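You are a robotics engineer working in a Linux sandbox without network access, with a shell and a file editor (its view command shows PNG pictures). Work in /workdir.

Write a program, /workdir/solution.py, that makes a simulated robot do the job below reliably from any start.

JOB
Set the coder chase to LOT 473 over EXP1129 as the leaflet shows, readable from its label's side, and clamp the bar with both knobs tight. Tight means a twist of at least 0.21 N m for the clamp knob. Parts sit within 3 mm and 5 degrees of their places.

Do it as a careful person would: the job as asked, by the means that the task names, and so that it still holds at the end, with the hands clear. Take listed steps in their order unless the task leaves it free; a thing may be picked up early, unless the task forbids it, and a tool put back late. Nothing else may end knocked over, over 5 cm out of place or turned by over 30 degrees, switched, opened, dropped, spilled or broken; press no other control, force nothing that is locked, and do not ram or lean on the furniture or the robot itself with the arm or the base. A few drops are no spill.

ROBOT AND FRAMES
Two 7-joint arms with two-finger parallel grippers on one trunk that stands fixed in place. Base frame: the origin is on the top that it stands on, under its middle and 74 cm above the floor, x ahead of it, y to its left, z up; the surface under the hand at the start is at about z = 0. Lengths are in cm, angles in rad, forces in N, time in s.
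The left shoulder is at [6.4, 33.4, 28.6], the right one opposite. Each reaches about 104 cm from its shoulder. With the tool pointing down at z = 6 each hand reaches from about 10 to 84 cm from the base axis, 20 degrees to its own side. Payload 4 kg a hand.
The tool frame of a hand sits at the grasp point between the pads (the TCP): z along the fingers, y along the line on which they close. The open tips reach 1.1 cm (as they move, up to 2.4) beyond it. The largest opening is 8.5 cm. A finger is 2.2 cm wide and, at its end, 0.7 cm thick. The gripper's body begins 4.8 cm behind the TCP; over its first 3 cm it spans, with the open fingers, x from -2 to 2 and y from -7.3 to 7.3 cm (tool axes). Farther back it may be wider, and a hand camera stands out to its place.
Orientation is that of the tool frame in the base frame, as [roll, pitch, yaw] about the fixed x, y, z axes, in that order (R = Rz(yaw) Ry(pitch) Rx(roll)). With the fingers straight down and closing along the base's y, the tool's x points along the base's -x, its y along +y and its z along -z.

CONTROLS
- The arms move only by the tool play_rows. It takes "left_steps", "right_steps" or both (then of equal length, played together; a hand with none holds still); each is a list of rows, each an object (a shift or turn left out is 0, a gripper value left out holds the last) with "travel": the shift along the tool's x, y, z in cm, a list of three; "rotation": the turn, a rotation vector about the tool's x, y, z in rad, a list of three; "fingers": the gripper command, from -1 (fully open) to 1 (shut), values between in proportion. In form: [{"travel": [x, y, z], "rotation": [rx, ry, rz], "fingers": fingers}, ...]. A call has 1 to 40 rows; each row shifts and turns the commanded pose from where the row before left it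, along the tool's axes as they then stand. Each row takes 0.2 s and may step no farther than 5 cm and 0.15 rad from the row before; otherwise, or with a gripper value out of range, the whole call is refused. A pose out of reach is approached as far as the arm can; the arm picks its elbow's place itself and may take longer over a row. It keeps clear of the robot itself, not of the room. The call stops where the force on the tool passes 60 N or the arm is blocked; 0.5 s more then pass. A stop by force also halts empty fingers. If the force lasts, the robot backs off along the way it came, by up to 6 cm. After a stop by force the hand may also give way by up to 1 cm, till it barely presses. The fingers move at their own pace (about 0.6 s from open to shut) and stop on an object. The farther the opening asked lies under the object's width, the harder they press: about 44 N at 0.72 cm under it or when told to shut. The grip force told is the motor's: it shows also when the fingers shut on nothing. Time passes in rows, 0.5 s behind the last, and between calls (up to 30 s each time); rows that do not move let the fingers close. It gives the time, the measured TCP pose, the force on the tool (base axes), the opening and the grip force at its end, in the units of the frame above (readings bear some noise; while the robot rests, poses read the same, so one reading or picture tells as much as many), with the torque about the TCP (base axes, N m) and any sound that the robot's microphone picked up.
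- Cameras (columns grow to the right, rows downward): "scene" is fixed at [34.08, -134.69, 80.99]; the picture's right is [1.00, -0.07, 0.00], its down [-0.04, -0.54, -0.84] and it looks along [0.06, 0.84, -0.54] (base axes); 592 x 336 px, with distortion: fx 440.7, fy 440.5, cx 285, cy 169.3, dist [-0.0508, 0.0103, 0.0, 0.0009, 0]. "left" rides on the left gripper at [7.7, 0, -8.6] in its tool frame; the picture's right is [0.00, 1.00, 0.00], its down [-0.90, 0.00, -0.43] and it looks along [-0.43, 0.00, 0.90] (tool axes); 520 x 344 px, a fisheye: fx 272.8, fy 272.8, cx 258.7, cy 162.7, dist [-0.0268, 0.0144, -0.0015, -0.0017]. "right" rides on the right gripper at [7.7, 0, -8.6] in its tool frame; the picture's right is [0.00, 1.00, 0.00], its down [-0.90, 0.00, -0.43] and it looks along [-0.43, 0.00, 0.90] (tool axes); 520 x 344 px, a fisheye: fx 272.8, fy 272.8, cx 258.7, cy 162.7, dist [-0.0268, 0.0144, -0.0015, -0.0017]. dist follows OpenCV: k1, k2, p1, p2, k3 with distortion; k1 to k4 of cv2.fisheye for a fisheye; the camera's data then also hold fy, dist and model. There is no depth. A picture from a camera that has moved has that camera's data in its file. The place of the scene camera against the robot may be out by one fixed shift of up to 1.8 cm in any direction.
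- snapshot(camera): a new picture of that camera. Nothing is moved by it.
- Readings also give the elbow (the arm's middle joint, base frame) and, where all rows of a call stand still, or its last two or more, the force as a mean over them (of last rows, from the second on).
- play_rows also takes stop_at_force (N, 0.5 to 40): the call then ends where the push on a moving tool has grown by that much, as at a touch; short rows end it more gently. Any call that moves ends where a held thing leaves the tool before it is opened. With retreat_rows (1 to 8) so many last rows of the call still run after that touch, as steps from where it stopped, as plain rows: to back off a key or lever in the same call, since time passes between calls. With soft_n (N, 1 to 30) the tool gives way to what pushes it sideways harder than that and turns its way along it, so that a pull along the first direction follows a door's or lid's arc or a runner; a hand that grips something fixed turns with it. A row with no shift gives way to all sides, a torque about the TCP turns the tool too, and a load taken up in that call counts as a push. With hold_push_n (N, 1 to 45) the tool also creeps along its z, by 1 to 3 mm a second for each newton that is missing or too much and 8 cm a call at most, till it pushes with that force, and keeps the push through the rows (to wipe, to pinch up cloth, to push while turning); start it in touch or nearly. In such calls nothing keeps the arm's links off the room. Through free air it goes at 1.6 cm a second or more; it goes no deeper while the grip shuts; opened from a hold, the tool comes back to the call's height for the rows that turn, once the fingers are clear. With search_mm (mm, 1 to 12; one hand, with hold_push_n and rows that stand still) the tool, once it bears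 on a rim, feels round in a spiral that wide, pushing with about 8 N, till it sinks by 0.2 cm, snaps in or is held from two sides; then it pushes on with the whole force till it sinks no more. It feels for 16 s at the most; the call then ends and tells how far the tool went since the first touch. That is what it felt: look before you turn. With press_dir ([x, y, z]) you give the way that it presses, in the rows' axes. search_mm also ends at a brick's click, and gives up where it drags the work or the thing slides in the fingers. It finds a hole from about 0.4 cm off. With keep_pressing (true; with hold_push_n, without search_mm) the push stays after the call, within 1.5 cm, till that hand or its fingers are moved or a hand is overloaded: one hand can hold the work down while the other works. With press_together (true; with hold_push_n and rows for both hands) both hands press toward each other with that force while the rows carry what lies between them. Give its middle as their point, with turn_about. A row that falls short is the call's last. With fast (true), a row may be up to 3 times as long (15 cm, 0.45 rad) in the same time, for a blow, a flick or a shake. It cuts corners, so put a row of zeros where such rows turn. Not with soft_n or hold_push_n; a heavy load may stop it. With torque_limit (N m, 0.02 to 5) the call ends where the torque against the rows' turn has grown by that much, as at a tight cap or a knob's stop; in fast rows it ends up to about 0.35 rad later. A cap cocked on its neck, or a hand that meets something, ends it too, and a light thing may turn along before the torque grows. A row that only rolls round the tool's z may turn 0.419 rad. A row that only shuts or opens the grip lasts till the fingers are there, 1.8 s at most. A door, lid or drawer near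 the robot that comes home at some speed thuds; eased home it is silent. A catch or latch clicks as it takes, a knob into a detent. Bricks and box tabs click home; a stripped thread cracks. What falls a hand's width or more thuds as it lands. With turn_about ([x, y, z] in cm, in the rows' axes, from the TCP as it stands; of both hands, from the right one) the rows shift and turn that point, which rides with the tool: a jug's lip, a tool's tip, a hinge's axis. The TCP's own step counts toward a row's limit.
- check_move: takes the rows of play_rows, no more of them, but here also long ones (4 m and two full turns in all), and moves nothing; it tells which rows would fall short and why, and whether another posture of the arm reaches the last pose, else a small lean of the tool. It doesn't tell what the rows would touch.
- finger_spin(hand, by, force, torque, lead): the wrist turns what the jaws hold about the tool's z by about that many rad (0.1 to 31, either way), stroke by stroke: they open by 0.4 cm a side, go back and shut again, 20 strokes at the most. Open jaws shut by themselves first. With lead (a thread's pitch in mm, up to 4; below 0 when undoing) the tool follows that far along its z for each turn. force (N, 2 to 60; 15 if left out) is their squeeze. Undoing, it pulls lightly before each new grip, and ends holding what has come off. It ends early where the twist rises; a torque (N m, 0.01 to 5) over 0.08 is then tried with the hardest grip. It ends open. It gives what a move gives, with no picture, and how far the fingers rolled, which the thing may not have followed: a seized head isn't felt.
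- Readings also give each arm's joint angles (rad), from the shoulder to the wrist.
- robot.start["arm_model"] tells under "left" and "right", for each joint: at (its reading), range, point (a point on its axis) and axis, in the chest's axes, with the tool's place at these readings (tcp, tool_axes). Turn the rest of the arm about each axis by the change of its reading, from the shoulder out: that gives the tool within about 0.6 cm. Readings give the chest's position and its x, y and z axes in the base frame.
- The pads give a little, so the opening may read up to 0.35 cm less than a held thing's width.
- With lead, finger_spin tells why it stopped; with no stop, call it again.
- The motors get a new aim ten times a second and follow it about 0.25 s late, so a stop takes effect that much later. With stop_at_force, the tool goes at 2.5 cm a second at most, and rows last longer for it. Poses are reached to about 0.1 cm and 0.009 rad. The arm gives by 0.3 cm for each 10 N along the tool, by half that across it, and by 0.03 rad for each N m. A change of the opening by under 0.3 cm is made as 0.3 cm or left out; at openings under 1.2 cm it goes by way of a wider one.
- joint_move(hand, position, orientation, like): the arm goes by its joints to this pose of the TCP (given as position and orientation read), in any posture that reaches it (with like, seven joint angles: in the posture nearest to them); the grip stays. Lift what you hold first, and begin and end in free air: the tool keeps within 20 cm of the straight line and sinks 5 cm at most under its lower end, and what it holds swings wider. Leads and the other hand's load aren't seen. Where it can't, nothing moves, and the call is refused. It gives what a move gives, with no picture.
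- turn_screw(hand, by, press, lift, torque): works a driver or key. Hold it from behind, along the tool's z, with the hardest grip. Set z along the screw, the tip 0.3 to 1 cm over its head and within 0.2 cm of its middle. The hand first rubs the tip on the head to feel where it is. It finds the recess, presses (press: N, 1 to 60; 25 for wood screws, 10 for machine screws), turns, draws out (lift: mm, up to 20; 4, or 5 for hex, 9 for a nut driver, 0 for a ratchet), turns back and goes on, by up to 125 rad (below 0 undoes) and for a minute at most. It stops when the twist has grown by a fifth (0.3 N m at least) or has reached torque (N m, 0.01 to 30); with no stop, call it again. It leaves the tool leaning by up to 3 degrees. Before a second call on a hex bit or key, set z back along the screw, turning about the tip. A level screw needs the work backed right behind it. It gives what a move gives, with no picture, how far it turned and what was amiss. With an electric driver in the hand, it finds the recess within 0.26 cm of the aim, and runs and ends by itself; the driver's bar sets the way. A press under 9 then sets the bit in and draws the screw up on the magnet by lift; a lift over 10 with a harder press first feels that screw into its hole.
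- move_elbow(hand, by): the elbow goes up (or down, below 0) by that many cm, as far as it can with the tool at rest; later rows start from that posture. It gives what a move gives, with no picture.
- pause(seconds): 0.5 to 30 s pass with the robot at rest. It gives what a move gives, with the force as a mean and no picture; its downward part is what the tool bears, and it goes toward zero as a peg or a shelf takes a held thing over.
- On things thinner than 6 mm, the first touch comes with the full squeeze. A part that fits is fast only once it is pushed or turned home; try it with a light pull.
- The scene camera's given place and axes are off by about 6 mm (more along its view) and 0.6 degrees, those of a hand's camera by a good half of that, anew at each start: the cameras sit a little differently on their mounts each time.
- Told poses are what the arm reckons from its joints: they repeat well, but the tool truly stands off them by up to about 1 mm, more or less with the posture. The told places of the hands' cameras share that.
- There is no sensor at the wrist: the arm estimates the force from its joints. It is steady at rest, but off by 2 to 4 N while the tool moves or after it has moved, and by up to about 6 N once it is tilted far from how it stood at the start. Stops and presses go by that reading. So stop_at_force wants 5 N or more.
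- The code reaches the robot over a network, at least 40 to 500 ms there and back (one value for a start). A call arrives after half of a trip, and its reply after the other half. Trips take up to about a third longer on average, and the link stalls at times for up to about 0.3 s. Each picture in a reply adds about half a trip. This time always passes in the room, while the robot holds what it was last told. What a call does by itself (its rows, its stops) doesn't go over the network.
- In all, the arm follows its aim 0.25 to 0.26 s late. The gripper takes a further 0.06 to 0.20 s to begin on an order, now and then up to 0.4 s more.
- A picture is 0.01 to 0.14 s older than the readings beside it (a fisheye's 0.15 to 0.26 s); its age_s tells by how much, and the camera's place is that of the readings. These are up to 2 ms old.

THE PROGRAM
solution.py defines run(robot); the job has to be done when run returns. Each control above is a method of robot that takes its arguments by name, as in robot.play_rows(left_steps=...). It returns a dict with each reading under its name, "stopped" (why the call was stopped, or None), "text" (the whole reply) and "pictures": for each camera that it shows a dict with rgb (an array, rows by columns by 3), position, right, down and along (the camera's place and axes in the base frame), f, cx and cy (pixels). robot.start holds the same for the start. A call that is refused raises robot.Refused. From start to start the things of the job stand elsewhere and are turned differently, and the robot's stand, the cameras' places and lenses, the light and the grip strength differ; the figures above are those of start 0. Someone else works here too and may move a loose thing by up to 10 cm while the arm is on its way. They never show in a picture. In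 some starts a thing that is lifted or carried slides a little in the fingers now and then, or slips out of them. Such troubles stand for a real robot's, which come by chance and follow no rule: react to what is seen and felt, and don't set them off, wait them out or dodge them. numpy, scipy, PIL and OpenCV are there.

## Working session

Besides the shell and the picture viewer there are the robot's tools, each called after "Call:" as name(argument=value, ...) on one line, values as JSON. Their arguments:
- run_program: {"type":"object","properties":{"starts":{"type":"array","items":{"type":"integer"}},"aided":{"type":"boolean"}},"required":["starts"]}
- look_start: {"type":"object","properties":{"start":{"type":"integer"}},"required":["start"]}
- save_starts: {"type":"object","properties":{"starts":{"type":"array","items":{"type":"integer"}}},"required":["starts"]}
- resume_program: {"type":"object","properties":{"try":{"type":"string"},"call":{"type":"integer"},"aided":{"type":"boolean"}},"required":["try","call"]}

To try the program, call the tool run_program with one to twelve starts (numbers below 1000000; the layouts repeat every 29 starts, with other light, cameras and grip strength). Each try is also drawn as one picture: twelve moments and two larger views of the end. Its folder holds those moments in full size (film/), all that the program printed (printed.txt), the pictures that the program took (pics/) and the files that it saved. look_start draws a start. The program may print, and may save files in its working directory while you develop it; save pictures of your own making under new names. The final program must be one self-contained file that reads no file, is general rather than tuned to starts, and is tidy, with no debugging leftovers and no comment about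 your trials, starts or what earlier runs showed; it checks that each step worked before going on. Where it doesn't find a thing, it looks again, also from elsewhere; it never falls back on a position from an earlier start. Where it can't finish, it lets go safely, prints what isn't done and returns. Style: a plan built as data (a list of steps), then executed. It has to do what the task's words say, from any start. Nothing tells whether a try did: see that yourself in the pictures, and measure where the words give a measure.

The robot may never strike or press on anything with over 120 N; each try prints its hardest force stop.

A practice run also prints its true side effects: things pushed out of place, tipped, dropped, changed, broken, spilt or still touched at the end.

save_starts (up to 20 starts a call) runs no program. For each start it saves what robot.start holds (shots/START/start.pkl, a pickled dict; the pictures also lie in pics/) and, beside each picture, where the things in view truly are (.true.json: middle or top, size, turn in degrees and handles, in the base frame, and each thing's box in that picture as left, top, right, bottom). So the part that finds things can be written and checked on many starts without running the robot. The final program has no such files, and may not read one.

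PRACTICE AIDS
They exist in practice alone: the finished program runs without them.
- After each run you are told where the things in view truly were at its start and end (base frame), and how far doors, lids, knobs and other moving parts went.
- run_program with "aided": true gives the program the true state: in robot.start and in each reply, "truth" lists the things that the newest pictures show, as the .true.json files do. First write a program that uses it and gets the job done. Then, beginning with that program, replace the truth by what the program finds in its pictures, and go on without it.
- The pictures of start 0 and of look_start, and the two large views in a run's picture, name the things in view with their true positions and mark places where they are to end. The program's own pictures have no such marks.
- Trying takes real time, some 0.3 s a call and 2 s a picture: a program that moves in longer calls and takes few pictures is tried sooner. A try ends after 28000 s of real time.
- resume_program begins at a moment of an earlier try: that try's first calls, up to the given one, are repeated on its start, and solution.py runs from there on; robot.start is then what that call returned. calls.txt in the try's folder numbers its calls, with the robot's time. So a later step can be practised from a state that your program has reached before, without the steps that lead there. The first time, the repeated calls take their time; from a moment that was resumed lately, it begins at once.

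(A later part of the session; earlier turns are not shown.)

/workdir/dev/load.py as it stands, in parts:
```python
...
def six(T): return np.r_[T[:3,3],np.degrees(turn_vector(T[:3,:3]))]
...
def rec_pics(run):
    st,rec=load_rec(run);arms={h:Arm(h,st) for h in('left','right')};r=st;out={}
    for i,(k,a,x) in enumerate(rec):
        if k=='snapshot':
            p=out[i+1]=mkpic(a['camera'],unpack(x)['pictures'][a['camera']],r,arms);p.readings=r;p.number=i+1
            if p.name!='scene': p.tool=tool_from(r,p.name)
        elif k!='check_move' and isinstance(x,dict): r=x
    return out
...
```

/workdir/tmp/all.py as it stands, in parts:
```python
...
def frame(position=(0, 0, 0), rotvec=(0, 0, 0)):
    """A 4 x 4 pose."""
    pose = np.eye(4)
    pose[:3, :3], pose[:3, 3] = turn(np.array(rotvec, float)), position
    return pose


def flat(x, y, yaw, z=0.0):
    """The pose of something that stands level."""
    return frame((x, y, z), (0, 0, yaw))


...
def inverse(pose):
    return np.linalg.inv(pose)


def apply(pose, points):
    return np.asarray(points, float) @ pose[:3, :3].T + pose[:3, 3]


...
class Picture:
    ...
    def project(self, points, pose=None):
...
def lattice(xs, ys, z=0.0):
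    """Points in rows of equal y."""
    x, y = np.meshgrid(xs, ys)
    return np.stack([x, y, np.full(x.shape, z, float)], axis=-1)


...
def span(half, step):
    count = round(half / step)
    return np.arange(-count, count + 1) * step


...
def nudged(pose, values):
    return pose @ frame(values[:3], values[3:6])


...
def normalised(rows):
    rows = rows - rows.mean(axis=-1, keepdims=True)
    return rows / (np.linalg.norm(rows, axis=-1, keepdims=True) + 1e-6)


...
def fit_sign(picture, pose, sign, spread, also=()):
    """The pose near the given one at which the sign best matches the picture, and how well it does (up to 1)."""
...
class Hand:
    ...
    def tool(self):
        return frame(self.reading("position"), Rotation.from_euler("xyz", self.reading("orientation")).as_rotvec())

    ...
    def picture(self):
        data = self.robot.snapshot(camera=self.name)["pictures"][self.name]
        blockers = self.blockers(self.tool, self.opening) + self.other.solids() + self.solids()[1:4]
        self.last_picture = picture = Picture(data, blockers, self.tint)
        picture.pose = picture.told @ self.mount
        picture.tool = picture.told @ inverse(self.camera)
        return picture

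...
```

Call:
run_program(starts=[20,24])

```text
start 20: the program ran to its end; ended at 508 s after 362 calls; force stops 0; side effects: cc type12 is still touched; picture: runs/012_start20/film.png
truly, at the start (base frame, cm): coder chase middle [35.7, -26.5, 3.4], turned -45.0 degrees; letter l type block middle [64.1, -39.1, 1.9], turned 148.0 degrees; letter o type block middle [40.3, -2.8, 1.9], turned 43.0 degrees; letter t type block middle [29.4, -39.8, 1.9], turned 175.0 degrees; four type block middle [40.3, -9.8, 1.9], turned 68.0 degrees; seven type block middle [59.5, -36.0, 1.9], turned -161.0 degrees; three type block middle [21.0, 4.4, 1.9], turned 58.0 degrees; letter e type block middle [38.7, -61.5, 1.9], turned -15.0 degrees; letter x type block middle [24.8, -30.4, 1.9], turned 73.0 degrees; letter p type block middle [63.6, -50.8, 1.9], turned 96.0 degrees; one type block middle [29.6, 1.1, 1.9], turned -28.0 degrees; one type block middle [51.8, -25.4, 1.9], turned 65.0 degrees; two type block middle [17.2, -20.7, 1.9], turned -109.0 degrees; nine type block middle [64.3, -27.0, 1.9], turned -56.0 degrees; clamp bar middle [37.8, -16.0, 0.5], turned 135.0 degrees; clamp knob middle [33.4, -3.4, 1.0], turned -85.0 degrees
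truly, at the end (base frame, cm): coder chase middle [35.7, -26.5, 3.4], turned -45.0 degrees; letter l type block middle [32.8, -19.9, 2.3], turned -46.0 degrees; letter o type block middle [34.4, -21.5, 2.3], turned -45.0 degrees; letter t type block middle [35.9, -23.1, 2.3], turned -45.0 degrees; four type block middle [39.1, -26.3, 2.3], turned -45.0 degrees; seven type block middle [40.7, -27.9, 2.3], turned -45.0 degrees; three type block middle [42.3, -29.5, 2.3], turned -46.0 degrees; letter e type block middle [29.1, -23.6, 2.3], turned -46.0 degrees; letter x type block middle [30.7, -25.2, 2.3], turned -45.0 degrees; letter p type block middle [32.3, -26.8, 2.3], turned -45.0 degrees; one type block middle [33.9, -28.3, 2.3], turned -45.0 degrees; one type block middle [35.4, -29.9, 2.3], turned -46.0 degrees; two type block middle [37.1, -31.5, 2.3], turned -46.0 degrees; nine type block middle [38.7, -33.1, 9.9], turned -46.0 degrees; clamp bar middle [37.8, -16.0, 0.5], turned 135.0 degrees; clamp knob middle [33.4, -3.4, 1.0], turned -85.0 degrees
set 9 in the lower line: the type 9 does not sit in the fingers as it should

start 24: the program ran to its end; ended at 377 s after 257 calls; force stops 0; side effects: cc type6 is still touched; picture: runs/012_start24/film.png
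truly, at the start (base frame, cm): coder chase middle [13.9, 2.6, 3.4], turned 86.0 degrees; letter l type block middle [28.3, -10.7, 1.9], turned 14.0 degrees; letter o type block middle [29.8, 16.4, 1.9], turned 35.0 degrees; letter t type block middle [38.2, -21.0, 1.9], turned 21.0 degrees; four type block middle [33.3, 35.7, 1.9], turned -81.0 degrees; seven type block middle [36.0, -30.2, 1.9], turned -13.0 degrees; three type block middle [12.1, 26.1, 1.9], turned -109.0 degrees; letter e type block middle [7.7, -14.9, 1.9], turned 101.0 degrees; letter x type block middle [4.6, 16.1, 1.9], turned -165.0 degrees; letter p type block middle [12.5, -16.2, 1.9], turned -61.0 degrees; one type block middle [24.3, 7.9, 1.9], turned -45.0 degrees; one type block middle [30.0, -34.3, 1.9], turned 27.0 degrees; two type block middle [37.7, 30.6, 1.9], turned -178.0 degrees; nine type block middle [1.7, -14.4, 1.9], turned -97.0 degrees; clamp bar middle [36.8, 5.4, 0.5], turned 77.0 degrees; clamp knob middle [44.7, 24.9, 1.0], turned -149.0 degrees
truly, at the end (base frame, cm): coder chase middle [13.9, 2.6, 3.4], turned 86.0 degrees; letter l type block middle [10.9, -3.9, 2.3], turned 86.0 degrees; letter o type block middle [11.1, -1.7, 2.3], turned 87.0 degrees; letter t type block middle [11.2, 0.6, 2.3], turned 86.0 degrees; four type block middle [11.5, 5.0, 2.3], turned 87.0 degrees; seven type block middle [11.6, 7.3, 2.3], turned 87.0 degrees; three type block middle [11.8, 9.5, 2.3], turned 87.0 degrees; letter e type block middle [16.3, -4.2, 9.7], turned 87.0 degrees; letter x type block middle [4.6, 16.1, 1.9], turned -165.0 degrees; letter p type block middle [12.5, -16.2, 1.9], turned -61.0 degrees; one type block middle [24.3, 7.9, 1.9], turned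 -45.0 degrees; one type block middle [30.0, -34.3, 1.9], turned 27.0 degrees; two type block middle [37.7, 30.6, 1.9], turned -178.0 degrees; nine type block middle [1.7, -14.4, 1.9], turned -97.0 degrees; clamp bar middle [36.8, 5.4, 0.5], turned 77.0 degrees; clamp knob middle [44.7, 24.9, 1.0], turned -149.0 degrees
set 4 in the upper line: the type 4 was not gripped
set 4 in the upper line: the type 4 is not where it was
set E in the lower line: the type E does not sit in the fingers as it should
```

```bash
cd /workdir; cat runs/012_start20/log.txt | cut -c1-170 | grep -v "^# .* snap" | grep -v "^new" | sed 's/(right hand): the force.*got//; s/(left hand): the force.*got//' | grep -v "^feel\|^gripped\|play_rows {'stop_at_force': 8.0} None"
```

```text
===== find the parts 0.0
chase [35.5, -26.5, 2.7, -46.0] 109.732 [np.float64(0.0), np.float64(0.05051060166217679)]
bar [38.0, -16.0, 1.0, 136.0] 109.15 Counter()
===== set L in the upper line 60.5
# 45 move_elbow {'hand': 'right', 'by': 15} None 93.4
mount right [-0.084, 0.21, 0.494, 0.335, -0.129, 0.902] [35.662, -26.528, 2.734, 0.032, 0.086, -45.693] 0.907
# 54 move_elbow {'hand': 'right', 'by': 15} None 113.6
take right L [0.042, 0.5, 0.0, 0.0, 0.0, -0.002] [63.994, -39.201, 3.8, 149.339] 0.971 2.8 4.8 [0.25, 0.0, 1.199, 180.0, 0.0, 0.0]
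load [-0.109, 0.011, -0.002, -0.023, 0.512, 0.042] 0.909
load [-0.112, 0.036, -0.0, 0.0, -0.0, -0.342] 0.92
chase [0.057, -0.039, 0.008, -0.005, -0.009, -0.131] [0.984, 0.974, 0.931] 0.0
entry [-0.024, 0.005, -0.001, 0.099, -0.034, -0.162]
seated [-0.001, 0.001, 0.047, 0.0, 0.0, -0.017] 0.978
===== set O in the upper line 135.4
take right O [0.094, -0.153, 0.0, 0.0, 0.0, 0.465] [40.198, -2.781, 3.8, 41.016] 0.983 2.8 4.8 [0.25, 0.0, 1.199, 180.0, 0.0, 0.0]
load [0.007, 0.007, -0.015, -0.006, 0.141, -0.0] 0.942
load [0.023, 0.035, -0.0, 0.0, -0.0, -0.058] 0.955
chase [-0.081, -0.026, -0.005, -0.002, -0.008, -0.427] [0.963, 1.0, 0.933] 0.0
entry [0.04, 0.058, 0.023, -0.08, -0.157, -0.07]
seated [-0.003, 0.012, 0.17, 0.0, -0.0, -0.072] 0.974
===== set T in the upper line 158.8
take right T [0.038, -0.337, 0.0, 0.0, 0.0, 0.549] [29.337, -39.704, 3.8, 173.379] 0.982 2.8 4.8 [0.25, -0.0, 1.199, 0.0, 180.0, 0.0]
# 105 move_elbow {'hand': 'right', 'by': 15} None 179.7
load [-0.004, -0.0, -0.002, -0.0, -0.124, 0.01] 0.828
load [-0.023, -0.009, 0.0, 0.0, 0.0, 0.075] 0.844
chase [-0.03, 0.018, -0.034, 0.01, -0.014, 0.418] [0.987, 0.982, 0.867] 0.0
entry [-0.051, 0.043, -0.054, -0.024, 0.114, -0.381]
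seated [-0.0, -0.021, 0.003, -0.0, -0.0, -0.05] 0.958
===== set 4 in the upper line 186.0
take right 4 [-0.125, -0.24, 0.0, 0.0, 0.0, -1.782] [40.277, -9.785, 3.8, 68.181] 0.964 2.8 4.8 [0.25, 0.0, 1.199, 180.0, 0.0, 0.0]
load [-0.023, 0.011, -0.008, -0.037, 0.287, -0.026] 0.929
load [-0.012, 0.04, 0.0, -0.0, 0.0, -0.112] 0.94
chase [0.053, 0.079, 0.01, -0.016, -0.0, 0.29] [0.979, 0.982, 0.964] 0.0
entry [-0.057, -0.043, -0.03, -0.017, -0.114, 0.063]
# 129 play_rows {'stop_at_force': 8.0} stopped in row 5 (right hand): the force on the tool changed by as much as was asked; the commanded pose now lies on the row's line
seated [-0.002, 0.004, 0.044, -0.0, -0.0, 0.022] 0.961
===== set 7 in the upper line 209.6
# 136 move_elbow {'hand': 'right', 'by': 15} None 217.4
take right 7 [-0.05, 0.022, 0.0, 0.0, 0.0, -0.117] [59.515, -36.039, 3.8, -161.41] 0.98 2.8 4.8 [0.25, 0.0, 1.199, 180.0, 0.0, 0.0]
load [-0.006, 0.013, -0.001, -0.0, -0.123, 0.064] 0.941
load [-0.002, 0.037, 0.0, -0.0, -0.0, -0.255] 0.954
chase [-0.007, 0.024, -0.004, -0.009, -0.008, -0.068] [1.0, 0.981, 0.95] 0.0
entry [-0.01, -0.028, 0.024, 0.059, 0.05, -0.264]
seated [-0.004, -0.004, 0.161, -0.0, -0.0, -0.025] 0.976
===== set 3 in the upper line 235.4
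# 157 move_elbow {'hand': 'right', 'by': 15} None 244.6
take right 3 [0.026, 0.065, 0.0, 0.0, 0.0, -1.195] [21.028, 4.395, 3.8, 58.546] 0.976 2.8 4.8 [0.25, 0.0, 1.199, 180.0, 0.0, 0.0]
load [-0.038, 0.018, -0.004, -0.023, 0.118, -0.053] 0.924
load [-0.031, 0.046, -0.0, -0.0, 0.0, -0.044] 0.947
chase [0.021, 0.033, 0.011, -0.005, 0.003, 0.041] [1.0, 1.0, 1.0] 0.0
entry [-0.059, 0.026, -0.019, 0.121, -0.062, -0.205]
seated [-0.004, 0.003, 0.166, 0.0, 0.0, -0.005] 0.976
===== set E in the lower line 262.3
take right E [0.073, 0.189, 0.0, 0.0, 0.0, 0.658] [38.572, -61.448, 3.8, -19.052] 0.967 2.8 4.8 [0.25, 0.0, 1.199, 180.0, 0.0, 0.0]
load [0.046, 0.01, -0.046, 0.003, 0.33, -0.019] 0.946
load [0.084, 0.025, 0.0, 0.0, -0.0, -0.015] 0.951
chase [0.067, -0.188, -0.015, -0.008, -0.019, -0.213] [0.958, 0.974, 1.0] 0.0
entry [0.032, -0.041, 0.03, -0.167, 0.148, 0.127]
seated [-0.004, 0.01, 0.091, 0.0, -0.0, -0.015] 0.964
===== set X in the lower line 282.8
mount left [0.11, -0.14, -0.557, -0.254, 0.069, -0.056] [35.641, -26.561, 2.679, -0.088, 0.062, -45.186] 0.914
# 216 move_elbow {'hand': 'left', 'by': 15} None 330.2
take left X [0.073, -0.073, 0.0, 0.0, 0.0, -0.389] [24.748, -30.444, 3.8, 71.177] 0.953 2.8 4.8 [0.25, 0.0, 1.199, 180.0, 0.0, 0.0]
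load [0.013, -0.003, -0.008, -0.008, -0.228, -0.081] 0.922
load [0.017, -0.011, 0.0, 0.0, 0.0, -0.279] 0.926
chase [-0.012, -0.022, 0.003, 0.003, 0.003, -0.048] [1.0, 1.0, 1.0] 0.0
entry [0.003, -0.05, 0.027, 0.133, -0.317, 0.022]
# 230 play_rows {'stop_at_force': 8.0} stopped in row 3 (left hand): the force on the tool changed by as much as was asked; the commanded pose now lies on the row's line,
load [-0.001, -0.002, -0.011, -0.008, -0.396, -0.039] 0.929
load [0.003, -0.007, 0.0, -0.0, -0.0, -0.175] 0.931
chase [0.033, 0.014, 0.002, 0.001, 0.005, -0.007] [0.987, 1.0, 1.0] 0.0
entry [0.016, -0.043, 0.079, 0.132, -0.14, 0.19]
seated [-0.005, -0.008, 0.036, -0.0, 0.0, -0.137] 0.931
===== set P in the lower line 357.0
take right P [-0.076, -0.083, 0.0, 0.0, 0.0, 0.408] [63.447, -50.893, 3.8, 97.71] 0.977 2.8 4.8 [0.25, 0.0, 1.199, 180.0, 0.0, 0.0]
# 255 move_elbow {'hand': 'right', 'by': 15} None 385.7
load [0.0, 0.019, -0.008, 0.018, 0.547, 0.046] 0.949
load [0.003, 0.032, 0.0, -0.0, 0.0, -0.132] 0.955
chase [0.007, 0.068, -0.005, 0.001, 0.004, -0.473] [1.0, 0.889, 0.966] 0.0
entry [-0.025, 0.017, 0.095, 0.006, -0.081, 0.025]
seated [-0.002, -0.003, 0.098, 0.0, -0.0, -0.109] 0.983
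===== set 1 in the lower line 391.9
# 266 move_elbow {'hand': 'right', 'by': 15} None 396.8
take right 1 [-0.086, 0.119, 0.0, 0.0, 0.0, -0.198] [29.627, 1.106, 3.8, -29.317] 0.976 2.8 4.8 [0.25, 0.0, 1.199, 180.0, 0.0, 0.0]
load [0.005, 0.006, -0.028, -0.0, 0.131, -0.029] 0.934
load [0.021, 0.024, 0.0, -0.0, -0.0, 0.056] 0.947
chase [0.016, 0.038, -0.012, -0.001, 0.006, 0.046] [1.0, 0.933, 0.958] 0.0
entry [0.04, -0.051, 0.012, 0.132, 0.04, 0.284]
# 280 play_rows {'stop_at_force': 8.0} stopped in row 5 (right hand): the force on the tool changed by as much as was asked; the commanded pose now lies on the row's line
seated [-0.002, 0.011, 0.199, -0.0, 0.0, -0.059] 0.969
===== set 1 in the lower line 413.4
take right 1 [-0.219, 0.092, 0.0, 0.0, 0.0, -0.064] [51.707, -25.381, 3.8, 62.995] 0.976 2.8 4.8 [0.25, 0.0, 1.199, 180.0, 0.0, 0.0]
load [-0.002, 0.005, 0.002, 0.15, 0.43, -0.038] 0.937
load [-0.002, 0.018, 0.0, 0.0, -0.0, 0.069] 0.944
chase [-0.013, -0.008, -0.006, 0.001, 0.013, 0.055] [0.978, 0.965, 1.0] 0.0
entry [0.061, 0.036, 0.042, 0.074, -0.061, -0.074]
seated [-0.001, 0.013, 0.153, 0.0, -0.0, -0.117] 0.964
===== set 2 in the lower line 437.1
# 309 move_elbow {'hand': 'left', 'by': 15} None 448.3
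take left 2 [0.019, -0.037, 0.0, 0.0, 0.0, 0.035] [17.148, -20.738, 3.8, -109.765] 0.939 2.8 4.8 [-0.358, 0.0, 1.47, 179.424, 0.0, 14.385]
load [-0.018, -0.014, 0.008, -0.001, -1.194, 0.011] 0.919
load [-0.012, -0.022, 0.0, -0.0, -0.0, 0.28] 0.919
# 323 play_rows {'stop_at_force': 6} None 465.0
take right 2 [-0.036, 0.164, 0.0, 0.0, 0.0, -2.269] [29.09, -37.859, 3.8, -47.269] 0.975 2.8 4.8 [0.25, 0.0, 1.199, 180.0, 0.0, 0.0]
load [0.013, 0.012, -0.037, 0.015, 0.598, -0.039] 0.931
load [0.049, 0.038, 0.0, 0.0, -0.0, -0.044] 0.947
chase [0.006, 0.052, -0.012, 0.002, 0.009, -0.347] [0.962, 1.0, 1.0] 0.0
entry [-0.02, 0.103, 0.007, 0.062, 0.062, -0.023]
seated [-0.003, 0.017, 0.163, 0.0, -0.0, -0.025] 0.968
===== set 9 in the lower line 492.5
# 351 move_elbow {'hand': 'right', 'by': 15} None 497.2
take right 9 [-0.175, 0.135, 0.0, 0.0, 0.0, -0.793] [64.25, -26.992, 3.8, -59.716] 0.966 2.8 4.8 [0.25, 0.0, 1.199, 180.0, 0.0, 0.0]
load [0.147, 0.014, -0.058, -0.035, -2.281, 0.028] 0.924
load [0.086, 0.031, 0.0, -0.0, -0.0, -0.043] 0.768
TROUBLE the type 9 does not sit in the fingers as it should
real 382 cpu 47
```

```bash
cd /workdir; cat runs/012_start24/log.txt | cut -c1-190 | grep -v "^# .* snap" | grep -v "^new" | sed 's/(right hand): the force.*got//; s/(left hand): the force.*got//' | grep -v "play_rows {'stop_at_force': 8.0} None"
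```

```text
===== find the parts 0.0
# 3 joint_move {'hand': 'left'} None 9.4
chase [14.5, 2.5, 2.7, 86.0] 112.052 [np.float64(0.043500023781423765), np.float64(0.0)]
# 33 move_elbow {'hand': 'left', 'by': 15} None 71.0
bar [37.0, 5.5, 1.0, 78.0] 109.441 Counter()
===== set L in the upper line 71.0
# 45 move_elbow {'hand': 'right', 'by': 15} None 97.0
mount right [-0.159, 0.128, 0.181, -0.007, 0.128, -0.893] [13.983, 2.684, 2.643, 0.059, -0.132, 87.136] 0.932
take right L [0.208, -0.04, 0.0, 0.0, 0.0, 1.58] [28.363, -10.68, 3.8, 13.318] 0.976 2.0 4.0 [-0.0, -0.366, 1.52, -122.501, -122.501, -9.821]
feel [-0.014, 0.029, -0.043, -0.047, 0.172, -0.269] [-0.1, -0.7, 1.0]
gripped 2.04 29.7 [-0.003, 0.041, -0.061, -0.143, 0.23, -0.382]
load [0.012, -0.086, 0.033, -0.167, -0.007, -0.045] 0.902
load [0.057, -0.114, 0.0, 0.0, -0.0, 0.016] 0.94
chase [0.023, 0.074, -0.0, -0.003, -0.004, -0.055] [0.978, 1.0, 0.0] 1.15
entry [-0.064, -0.022, -0.033, 0.067, -0.125, -0.185]
# 65 play_rows {'stop_at_force': 8.0} stopped in row 2 (right hand): the force on the tool changed by as much as was asked; the commanded pose now lies on the row's line, as far along as the
feel [0.152, -0.032, -1.062, 0.067, -0.125, -0.185] [0.9, -1.2, 2.7]
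load [0.001, -0.004, 0.001, 0.245, 0.0, -0.021] 0.944
load [-0.0, -0.002, 0.0, 0.0, 0.0, 0.014] 0.943
chase [0.039, 0.029, -0.005, -0.003, 0.003, 0.097] [0.978, 1.0, 0.0] 1.15
entry [0.021, -0.043, 0.016, 0.06, 0.452, -0.159]
feel [0.002, 0.078, -0.017, -0.021, -0.237, 0.348] [1.0, 0.2, 0.8]
seated [0.013, -0.0, 0.036, -0.0, 0.0, 0.024] 0.978
===== set O in the upper line 128.8
take right O [0.072, 0.19, 0.0, 0.0, 0.0, -4.871] [29.868, 16.411, 3.8, 33.267] 0.972 2.0 4.0 [-0.0, -0.366, 1.52, -122.501, -122.501, -9.821]
feel [0.005, 0.004, -0.009, -0.104, -0.0, 0.08] [0.6, 0.1, 2.8]
gripped 2.08 29.7 [0.011, 0.018, -0.029, -0.104, 0.172, 0.08]
load [0.019, 0.022, 0.001, 0.568, 0.02, 0.019] 0.938
load [0.033, 0.022, 0.0, -0.0, 0.0, -0.03] 0.942
chase [-0.013, -0.035, -0.006, -0.002, -0.002, 0.015] [0.965, 1.0, 0.0] 1.5
entry [-0.029, 0.04, 0.016, 0.116, -0.062, -0.142]
feel [-0.009, 0.019, -0.051, -0.137, -0.006, 0.367] [1.0, -0.6, 1.2]
seated [0.011, -0.002, 0.157, -0.0, -0.0, -0.021] 0.969
===== set T in the upper line 151.8
take right T [0.229, -0.006, 0.0, 0.0, 0.0, 1.115] [38.296, -20.933, 3.8, 21.494] 0.976 2.0 4.0 [-0.0, -0.366, 1.52, -122.501, -122.501, -9.821]
feel [-0.027, 0.003, 0.046, 0.006, -0.057, 0.11] [1.2, -0.1, 2.3]
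gripped 2.08 30.2 [-0.027, 0.013, 0.026, -0.027, -0.057, -0.399]
load [0.016, 0.012, -0.01, 2.895, 0.002, -0.005] 0.95
load [0.023, 0.013, 0.0, 0.0, 0.0, 0.033] 0.935
chase [-0.096, -0.022, -0.03, 0.003, 0.006, 0.378] [0.959, 0.941, 0.0] 1.5
entry [0.047, -0.028, -0.039, -0.245, 0.221, 0.282]
feel [0.032, 0.063, 0.019, 0.057, -0.121, -0.172] [0.5, 1.7, 2.7]
seated [0.029, -0.0, 0.063, -0.0, 0.0, -0.024] 0.938
===== set 4 in the upper line 174.4
# 118 move_elbow {'hand': 'right', 'by': 15} None 183.9
take right 4 [0.054, -0.156, 0.0, 0.0, 0.0, 0.003] [33.381, 35.744, 3.8, -80.354] 0.944 2.0 4.0 [-0.0, -0.723, 1.432, -117.37, -117.37, -18.941]
feel [-0.012, -0.042, -0.033, 0.239, 0.172, 0.073] [1.6, -1.3, 1.2]
gripped 0.0 22.1 [0.001, -0.04, -0.039, 0.239, 0.172, 0.073]
TROUBLE the type 4 was not gripped
forget type 4
TROUBLE the type 4 is not where it was
# 137 move_elbow {'hand': 'left', 'by': 15} None 217.1
# 141 move_elbow {'hand': 'left', 'by': 15} None 223.7
mount left [0.039, -0.046, 0.516, -0.087, -0.023, -0.526] [13.918, 2.672, 2.61, -0.06, -0.168, 86.793] 0.909
take left 4 [0.109, 0.013, 0.0, 0.0, 0.0, -0.043] [39.967, 37.167, 3.8, -89.504] 0.966 2.0 4.0 [-0.0, -0.366, 1.52, -122.501, -122.501, -9.821]
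feel [0.014, 0.084, -0.028, -0.061, -0.057, -0.189] [0.1, 0.2, 0.4]
gripped 2.04 30.0 [0.002, 0.084, -0.02, -0.061, -0.057, -0.189]
load [0.051, 0.023, -0.005, 1.797, -0.0, 0.014] 0.852
load [0.128, 0.044, 0.0, 0.0, 0.0, 0.101] 0.928
chase [0.088, 0.02, -0.012, 0.003, -0.012, -0.035] [0.919, 1.0, 0.0] 0.0
entry [0.005, 0.012, -0.014, -0.0, -0.203, -0.03]
# 161 play_rows {'stop_at_force': 8.0} stopped in row 5 (left hand): the force on the tool changed by as much as was asked; the commanded pose now lies on the row's line, as far along as the
feel [0.002, -0.006, -0.196, -0.0, -0.146, -0.03] [0.2, 2.1, 0.6]
seated [-0.002, -0.006, 0.231, 0.0, 0.0, -0.018] 0.961
===== set 7 in the upper line 255.1
take right 7 [0.212, 0.176, 0.0, 0.0, 0.0, 0.985] [36.132, -30.148, 3.8, -10.526] 0.965 2.8 4.8 [0.25, 0.0, 1.199, 180.0, 0.0, 0.0]
feel [0.052, -0.003, -0.001, 0.206, 0.172, 0.074] [2.0, -0.8, 1.7]
gripped 2.81 29.5 [0.056, 0.017, -0.021, 0.091, 0.172, 0.189]
load [-0.15, -0.006, -0.005, -0.049, -0.714, -0.049] 0.885
load [-0.139, -0.019, 0.0, -0.0, 0.0, 0.02] 0.888
chase [-0.027, -0.124, 0.021, -0.009, -0.007, 0.504] [1.0, 1.0, 0.952] 0.0
entry [0.039, -0.021, 0.07, -0.055, -0.149, 0.152]
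feel [-0.07, 0.005, -0.12, -0.055, 0.025, -0.249] [0.5, -2.1, 5.5]
seated [-0.0, -0.001, 0.036, -0.0, -0.0, 0.073] 0.962
===== set 3 in the upper line 289.7
# 192 move_elbow {'hand': 'right', 'by': 15} None 297.8
take right 3 [-0.182, 0.165, 0.0, 0.0, 0.0, 0.575] [12.154, 26.156, 3.8, -109.637] 0.959 2.0 4.0 [0.0, 1.373, 1.094, 106.226, -106.226, 35.202]
feel [-0.004, -0.012, -0.06, -0.201, -0.057, -0.007] [0.9, 1.0, 4.2]
gripped 2.04 29.2 [0.014, -0.012, -0.084, -0.201, -0.057, -0.007]
load [-0.003, 0.012, 0.0, 0.143, -0.0, 0.037] 0.877
load [-0.021, 0.01, 0.0, 0.0, 0.0, 0.14] 0.884
# 206 play_rows {'stop_at_force': 6} None 313.6
feel [-0.013, -0.018, -0.024, -0.151, -0.057, 0.081] [0.5, 0.8, 2.7]
take right 3 [-0.004, -0.028, 0.0, 0.0, 0.0, 3.486] [-4.017, 22.022, 3.8, -131.514] 0.959 2.8 4.8 [0.25, 0.0, 1.199, 180.0, 0.0, 0.0]
feel [0.001, -0.097, 0.009, 0.206, -0.0, -0.192] [1.8, -1.6, 2.2]
gripped 2.81 29.8 [0.027, -0.053, -0.011, -0.206, 0.115, -0.249]
# 222 move_elbow {'hand': 'right', 'by': 15} None 337.2
load [0.044, -0.004, -0.054, 0.0, -0.088, 0.004] 0.881
load [0.079, -0.018, -0.0, 0.0, -0.0, 0.042] 0.89
chase [-0.011, -0.045, 0.011, -0.005, -0.001, -0.008] [1.0, 0.971, 0.923] 0.0
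entry [-0.088, 0.004, 0.005, -0.05, 0.023, -0.107]
# 226 play_rows {'stop_at_force': 8.0} stopped in row 3 (right hand): the force on the tool changed by as much as was asked; the commanded pose now lies on the row's line, as far along as th
feel [0.045, -0.016, -2.235, -0.05, 0.023, -0.107] [-0.1, -0.2, 2.4]
load [0.008, -0.001, -0.004, 0.03, 0.218, -0.023] 0.894
load [0.002, -0.002, 0.0, -0.0, -0.0, 0.041] 0.892
chase [0.029, -0.022, -0.002, 0.002, 0.004, -0.059] [1.0, 0.941, 0.933] 0.0
entry [0.002, -0.039, 0.023, -0.053, -0.032, 0.309]
# 232 play_rows {'stop_at_force': 8.0} stopped in row 2 (right hand): the force on the tool changed by as much as was asked; the commanded pose now lies on the row's line, as far along as th
feel [-0.032, 0.019, -2.227, -0.052, -0.03, -0.321] [1.6, -1.6, 0.8]
load [-0.0, -0.0, 0.0, 0.0, 0.0, 0.0] 0.896
load [-0.0, -0.0, 0.0, -0.0, 0.0, -0.0] 0.896
chase [-0.03, 0.042, 0.006, -0.003, -0.0, -0.023] [1.0, 0.971, 0.929] 0.0
entry [0.031, 0.01, 0.039, 0.363, 0.14, -0.115]
# 238 play_rows {'stop_at_force': 8.0} stopped in row 5 (right hand): the force on the tool changed by as much as was asked; the commanded pose now lies on the row's line, as far along as th
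feel [-0.1, -0.013, -0.121, -0.049, -0.49, -0.002] [1.0, -2.5, 2.4]
seated [-0.006, -0.001, 0.106, 0.0, 0.0, 0.368] 0.955
===== set E in the lower line 353.1
take left E [-0.126, -0.265, 0.0, 0.0, 0.0, 0.752] [7.701, -14.845, 3.8, 100.918] 0.977 2.8 4.8 [0.25, -0.0, 1.199, 0.0, 180.0, 0.0]
feel [-0.01, 0.053, -0.041, 0.206, 0.114, -0.071] [0.3, 1.2, 0.7]
gripped 2.81 30.0 [0.004, 0.035, -0.051, -0.091, -0.229, -0.014]
load [0.02, 0.0, 0.002, 0.007, 0.468, 0.056] 0.023
load [0.009, 0.03, 0.0, 0.0, 0.0, 0.259] 0.08
TROUBLE the type E does not sit in the fingers as it should
real 282 cpu 37
```

```bash
cd /workdir; cat > tmp/a.py <<'E'
exec(open('/workdir/dev/load.py').read())
ims=[]
for run in ['012_start20','012_start24']:
    P=rec_pics(run);ks=sorted(P)[-2:]
    ims.append(np.hstack([cv2.resize(P[k].rgb[...,::-1].astype(np.uint8),None,fx=1.6,fy=1.6,interpolation=cv2.INTER_CUBIC) for k in ks]))
cv2.imwrite('tmp/v.png',np.vstack(ims))
E
python3 tmp/a.py
```

```text
(no output)
```

View /workdir/tmp/v.png

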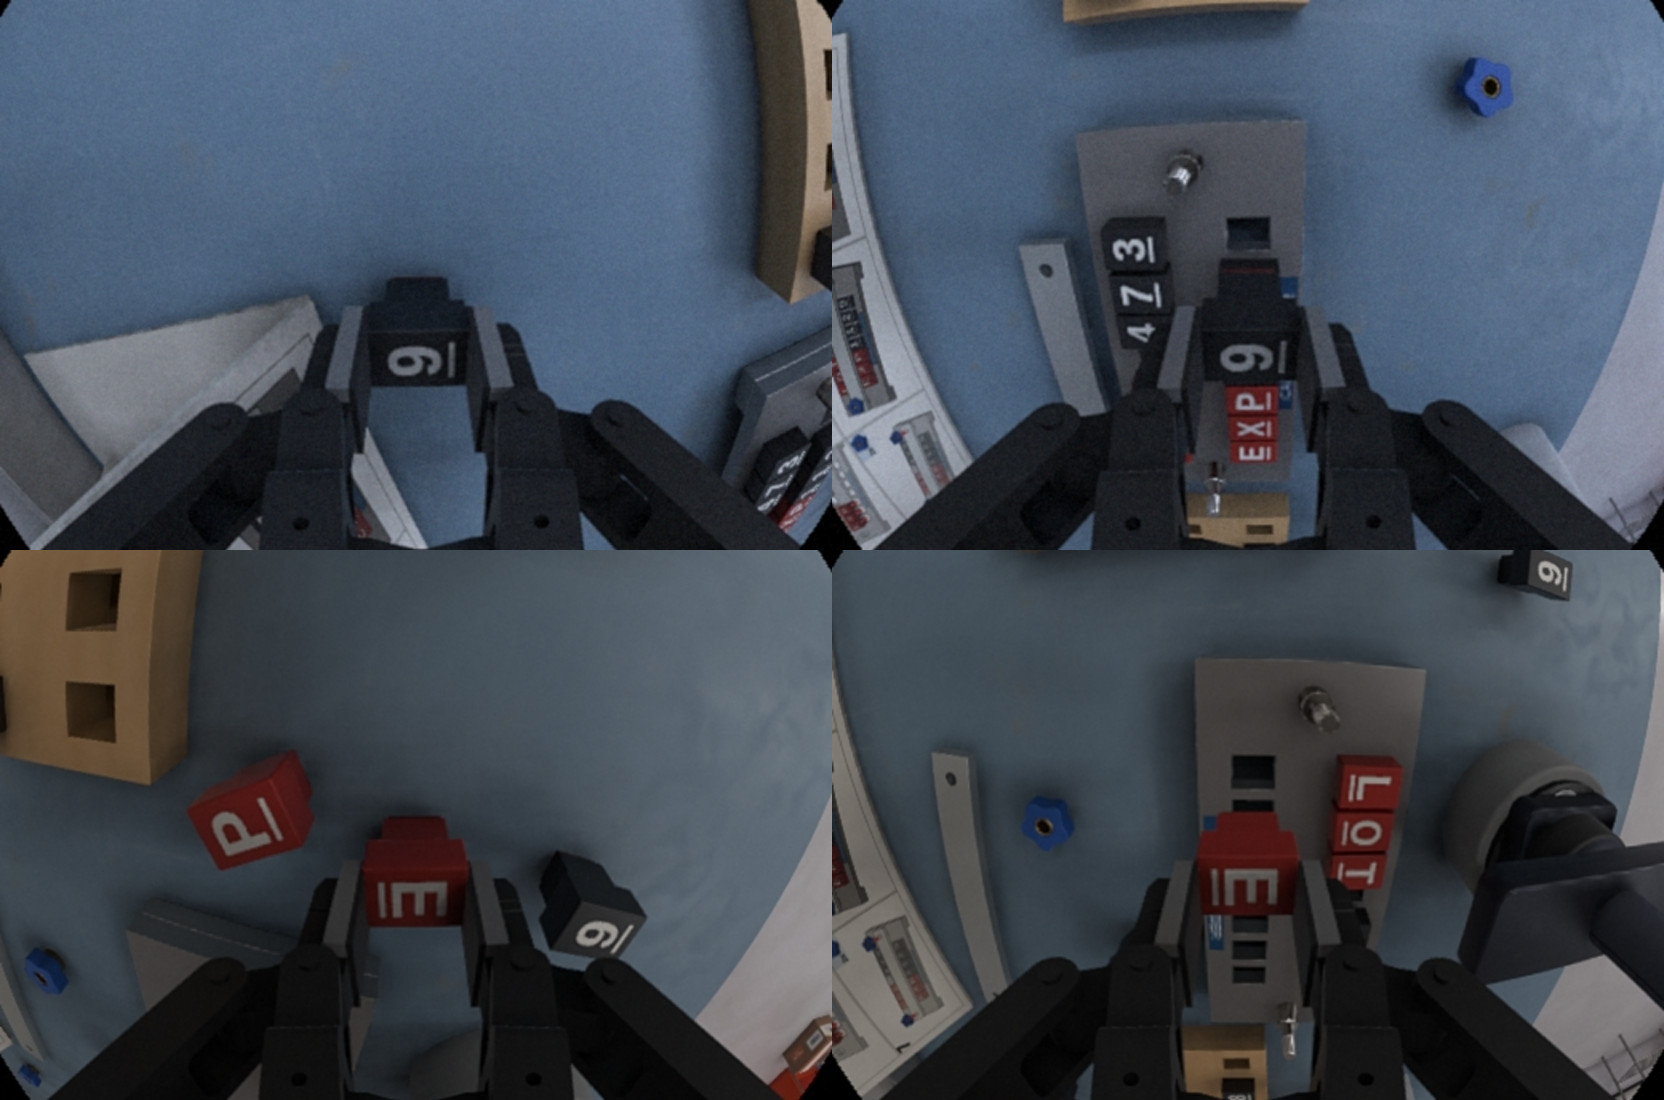

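```bash
cd /workdir; cat > tmp/a.py <<'E'
exec(open('/workdir/dev/load.py').read())
import re
def fit_look(picture,pose,look,pts,spread,axes):
    green=np.ascontiguousarray(picture.rgb[...,1])
    def shown(v):
        return normalised(map_coordinates(green,picture.project(apply(nudged(pose,v*spread),pts)).T[::-1],order=1,mode='nearest'))
    best=max(([x,0,z,0,0,0] for x in np.arange(-4,4.1,.4) for z in np.arange(-4,4.1,.4)),key=lambda v:shown(np.array(v))@look)
    v=least_squares(lambda v:np.concatenate([v,150*(shown(v)-look)]),np.array(best,float),max_nfev=30).x
    return nudged(pose,v*spread),shown(v)@look
for run in ['012_start20','012_start24']:
    P=rec_pics(run);L=open(f'runs/{run}/log.txt').read().split('\n');mount={};st=None
    for l in L:
        if l.startswith('mount'):
            v=np.array(eval(re.findall(r'\[.*?\]',l)[0]));mount[l.split()[1]]=frame(v[:3],np.radians(v[3:]))
        if l.startswith('take'):
            w=l.split();sign=w[2];g=[np.array(eval(x)) for x in re.findall(r'\[.*?\]',l)];pose=flat(g[1][0],g[1][1],math.radians(g[1][3]),3.8);st='took'
        if l.startswith('gripped') : st='grip' if float(l.split()[1])>1 else None
        if l.startswith('seated'): st=None
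        m=re.match(r'# (\d+) snap',l)
        if m and st in('grip','held'):
            p=P[int(m[1])];p.pose=p.told@mount[p.name]
            if st=='grip':
                q,match=fit_sign(p,pose,sign,(.3,.3,0,0,0,.1))
                held=inverse(p.tool)@q
                pts=lattice(span(.85,.05),span(1.2,.05)).reshape(-1,3)
                look=normalised(map_coordinates(p.rgb[...,1],p.project(apply(q,pts)).T[::-1],order=1));st='held'
                print(sign,'grip: vs hover',six(inverse(pose)@q)[[0,1,5]],round(match,3),'held',held[:3,3])
            else:
                base=p.tool@frame(held[:3,3])
                q,match=fit_look(p,base,look,pts@held[:3,:3].T,np.array([.25,.03,.25,.003,.1,.01]),0)
                if match>.6: print('    slide',six(inverse(base)@q),round(match,3))
                else: print('    --',match)
E
python3 tmp/a.py
```

```text
L grip: vs hover [-0.07  0.   -0.3 ] 0.958 held [-0.38 -0.04  1.18]
    slide [-0.68 -0.    0.68 -0.01 -1.74 -0.02] 0.931
    -- 0.45583814
O grip: vs hover [0.   0.03 0.06] 0.862 held [-0.24 -0.08  1.22]
    slide [ 0.18  0.03 -0.37 -0.02  1.1  -0.  ] 0.922
    -- 0.26443923
T grip: vs hover [ 0.02 -0.07 -0.02] 0.761 held [ 0.17 -0.04  1.2 ]
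    slide [-0.1   0.    0.3  -0.01 -0.01 -0.06] 0.693
    -- 0.2643786
4 grip: vs hover [-0.01  0.09 -0.27] 0.915 held [-0.27 -0.11  1.21]
    slide [ 0.28  0.03 -0.49 -0.01  1.26 -0.01] 0.945
    -- 0.556446
7 grip: vs hover [-0.01  0.02 -0.12] 0.951 held [-0.27 -0.01  1.18]
    slide [-0.47 -0.03  0.47  0.02 -1.2  -0.02] 0.9
    -- 0.41704676
3 grip: vs hover [-0.08  0.15 -0.21] 0.921 held [-0.42 -0.1   1.3 ]
    slide [-0.09  0.01  0.09 -0.   -0.93 -0.12] 0.964
    -- 0.28236365
E grip: vs hover [-0.01  0.1  -0.59] 0.912 held [-0.22 -0.12  1.21]
    slide [ 0.07  0.04 -0.08  0.    0.07 -0.02] 0.958
    -- 0.2734292
X grip: vs hover [-0.03  0.   -0.69] 0.906 held [-0.29 -0.01  1.25]
    slide [ 0.19  0.04 -0.29 -0.   -0.27  0.1 ] 0.946
    slide [ 0.19  0.03 -0.29  0.01 -0.03  0.01] 0.951
    -- 0.22805473
P grip: vs hover [ 0.    0.02 -0.04] 0.765 held [-0.23 -0.04  1.19]
    slide [-0.    0.   -0.1  -0.01 -0.16 -0.03] 0.931
    -- 0.3093794
1 grip: vs hover [-0.03  0.14  0.28] 0.905 held [-0.26 -0.12  1.21]
    slide [-0.1   0.    0.09  0.    0.05  0.02] 0.967
    -- 0.39296293
1 grip: vs hover [-0.04  0.22  0.02] 0.891 held [-0.3  -0.09  1.22]
    slide [ 0.29  0.02 -0.4  -0.    0.31 -0.11] 0.941
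    -- 0.43114454
2 grip: vs hover [-0.02 -0.12  0.61] 0.929 held [0.07 0.07 1.55]
    slide [-0.   -0.   -0.08  0.    0.87  0.07] 0.991
    -- 0.30201864
2 grip: vs hover [-0.07  0.09 -0.35] 0.951 held [-0.31 -0.1   1.27]
    slide [ 0.1   0.   -0.08  0.02  0.53 -0.01] 0.993
    -- 0.37033406
9 grip: vs hover [-0.04  0.12  0.17] 0.958 held [-0.34 -0.09  1.25]
    slide [-0.1  -0.    0.29  0.    2.79  0.1 ] 0.986
L grip: vs hover [ 0.13 -0.01  0.31] 0.94 held [0.11 0.09 1.62]
    slide [-0.02 -0.01 -0.18  0.    0.52 -0.02] 0.917
    slide [-0.2  -0.    0.1  -0.01 -0.02  0.  ] 0.923
    -- 0.27271014
O grip: vs hover [ 0.09  0.07 -0.01] 0.909 held [0.17 0.07 1.6 ]
    slide [-0.19 -0.02  0.18 -0.02 -0.75 -0.01] 0.979
    -- 0.1527124
T grip: vs hover [ 0.08 -0.01  0.27] 0.961 held [0.14 0.07 1.53]
    slide [-0.09 -0.04  0.19 -0.    0.56 -0.01] 0.954
    -- 0.2464382
4 grip: vs hover [ 0.11 -0.01 -0.07] 0.917 held [0.11 0.03 1.58]
    slide [ 0.01  0.03  0.08 -0.01  0.45  0.07] 0.912
    -- 0.23845641
7 grip: vs hover [-0.09  0.03 -0.13] 0.915 held [-0.4  -0.04  1.22]
    slide [ 0.29  0.01 -0.3   0.    0.09 -0.01] 0.867
    -- 0.08424648
3 grip: vs hover [-0.06  0.    0.4 ] 0.9 held [0.43 0.07 1.78]
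    slide [-0.  0. -0.  0.  0. -0.] 0.988
    -- 0.26107833
3 grip: vs hover [0.03 0.03 0.23] 0.947 held [-0.25  0.02  1.21]
    slide [ 0.19  0.02 -0.09  0.   -0.02 -0.01] 0.905
    slide [ 0.4   0.   -0.3  -0.01  0.17  0.  ] 0.854
    slide [-0.01  0.    0.19 -0.   -0.09  0.01] 0.92
    -- 0.27005056
E grip: vs hover [-0.02  0.07  0.33] 0.939 held [0.27 0.04 1.25]
    slide [-0.06  0.03  0.74 -0.   -3.36 -0.01] 0.967
```

```bash
cd /workdir; cat > tmp/held.py <<'E'
exec(open('/workdir/dev/load.py').read())
import re
def held_sets(runs):
  out=[]
  for run in runs:
    P=rec_pics(run);L=open(f'runs/{run}/log.txt').read().split('\n');mount={};st=None
    for l in L:
        if l.startswith('mount'):
            v=np.array(eval(re.findall(r'\[.*?\]',l)[0]));mount[l.split()[1]]=frame(v[:3],np.radians(v[3:]))
        if l.startswith('take'):
            w=l.split();sign=w[2];g=[np.array(eval(x)) for x in re.findall(r'\[.*?\]',l)];pose=flat(g[1][0],g[1][1],math.radians(g[1][3]),3.8);st='took'
        if l.startswith('gripped') :
            st='grip' if float(l.split()[1])>1 else None
            if st: out.append((sign,pose,[]))
        m=re.match(r'# (\d+) snap',l)
        if m and st=='grip':
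            p=P[int(m[1])];p.pose=p.told@mount[p.name]
            if len(out[-1][2]) and abs(p.readings[p.name+'_gripper_width']-out[-1][2][0].readings[p.name+'_gripper_width'])>.3: st=None
            else: out[-1][2].append(p)
  return out
E
cat > tmp/a.py <<'E'
exec(open('/workdir/tmp/held.py').read())
S=held_sets(['012_start20','012_start24'])
T=[]
for sign,pose,ps in S:
    T.append(np.vstack([cv2.resize((255*(p.rgb[150:260,215:305,::-1]/255)**.7).astype(np.uint8),None,fx=2,fy=2,interpolation=cv2.INTER_CUBIC) for p in ps[:2]]))
T+=[T[0]*0]*(-len(T)%8)
cv2.imwrite('tmp/v.png',np.vstack([np.hstack(T[i:i+8]) for i in range(0,len(T),8)]))
E
python3 tmp/a.py
```

```text
(no output)
```

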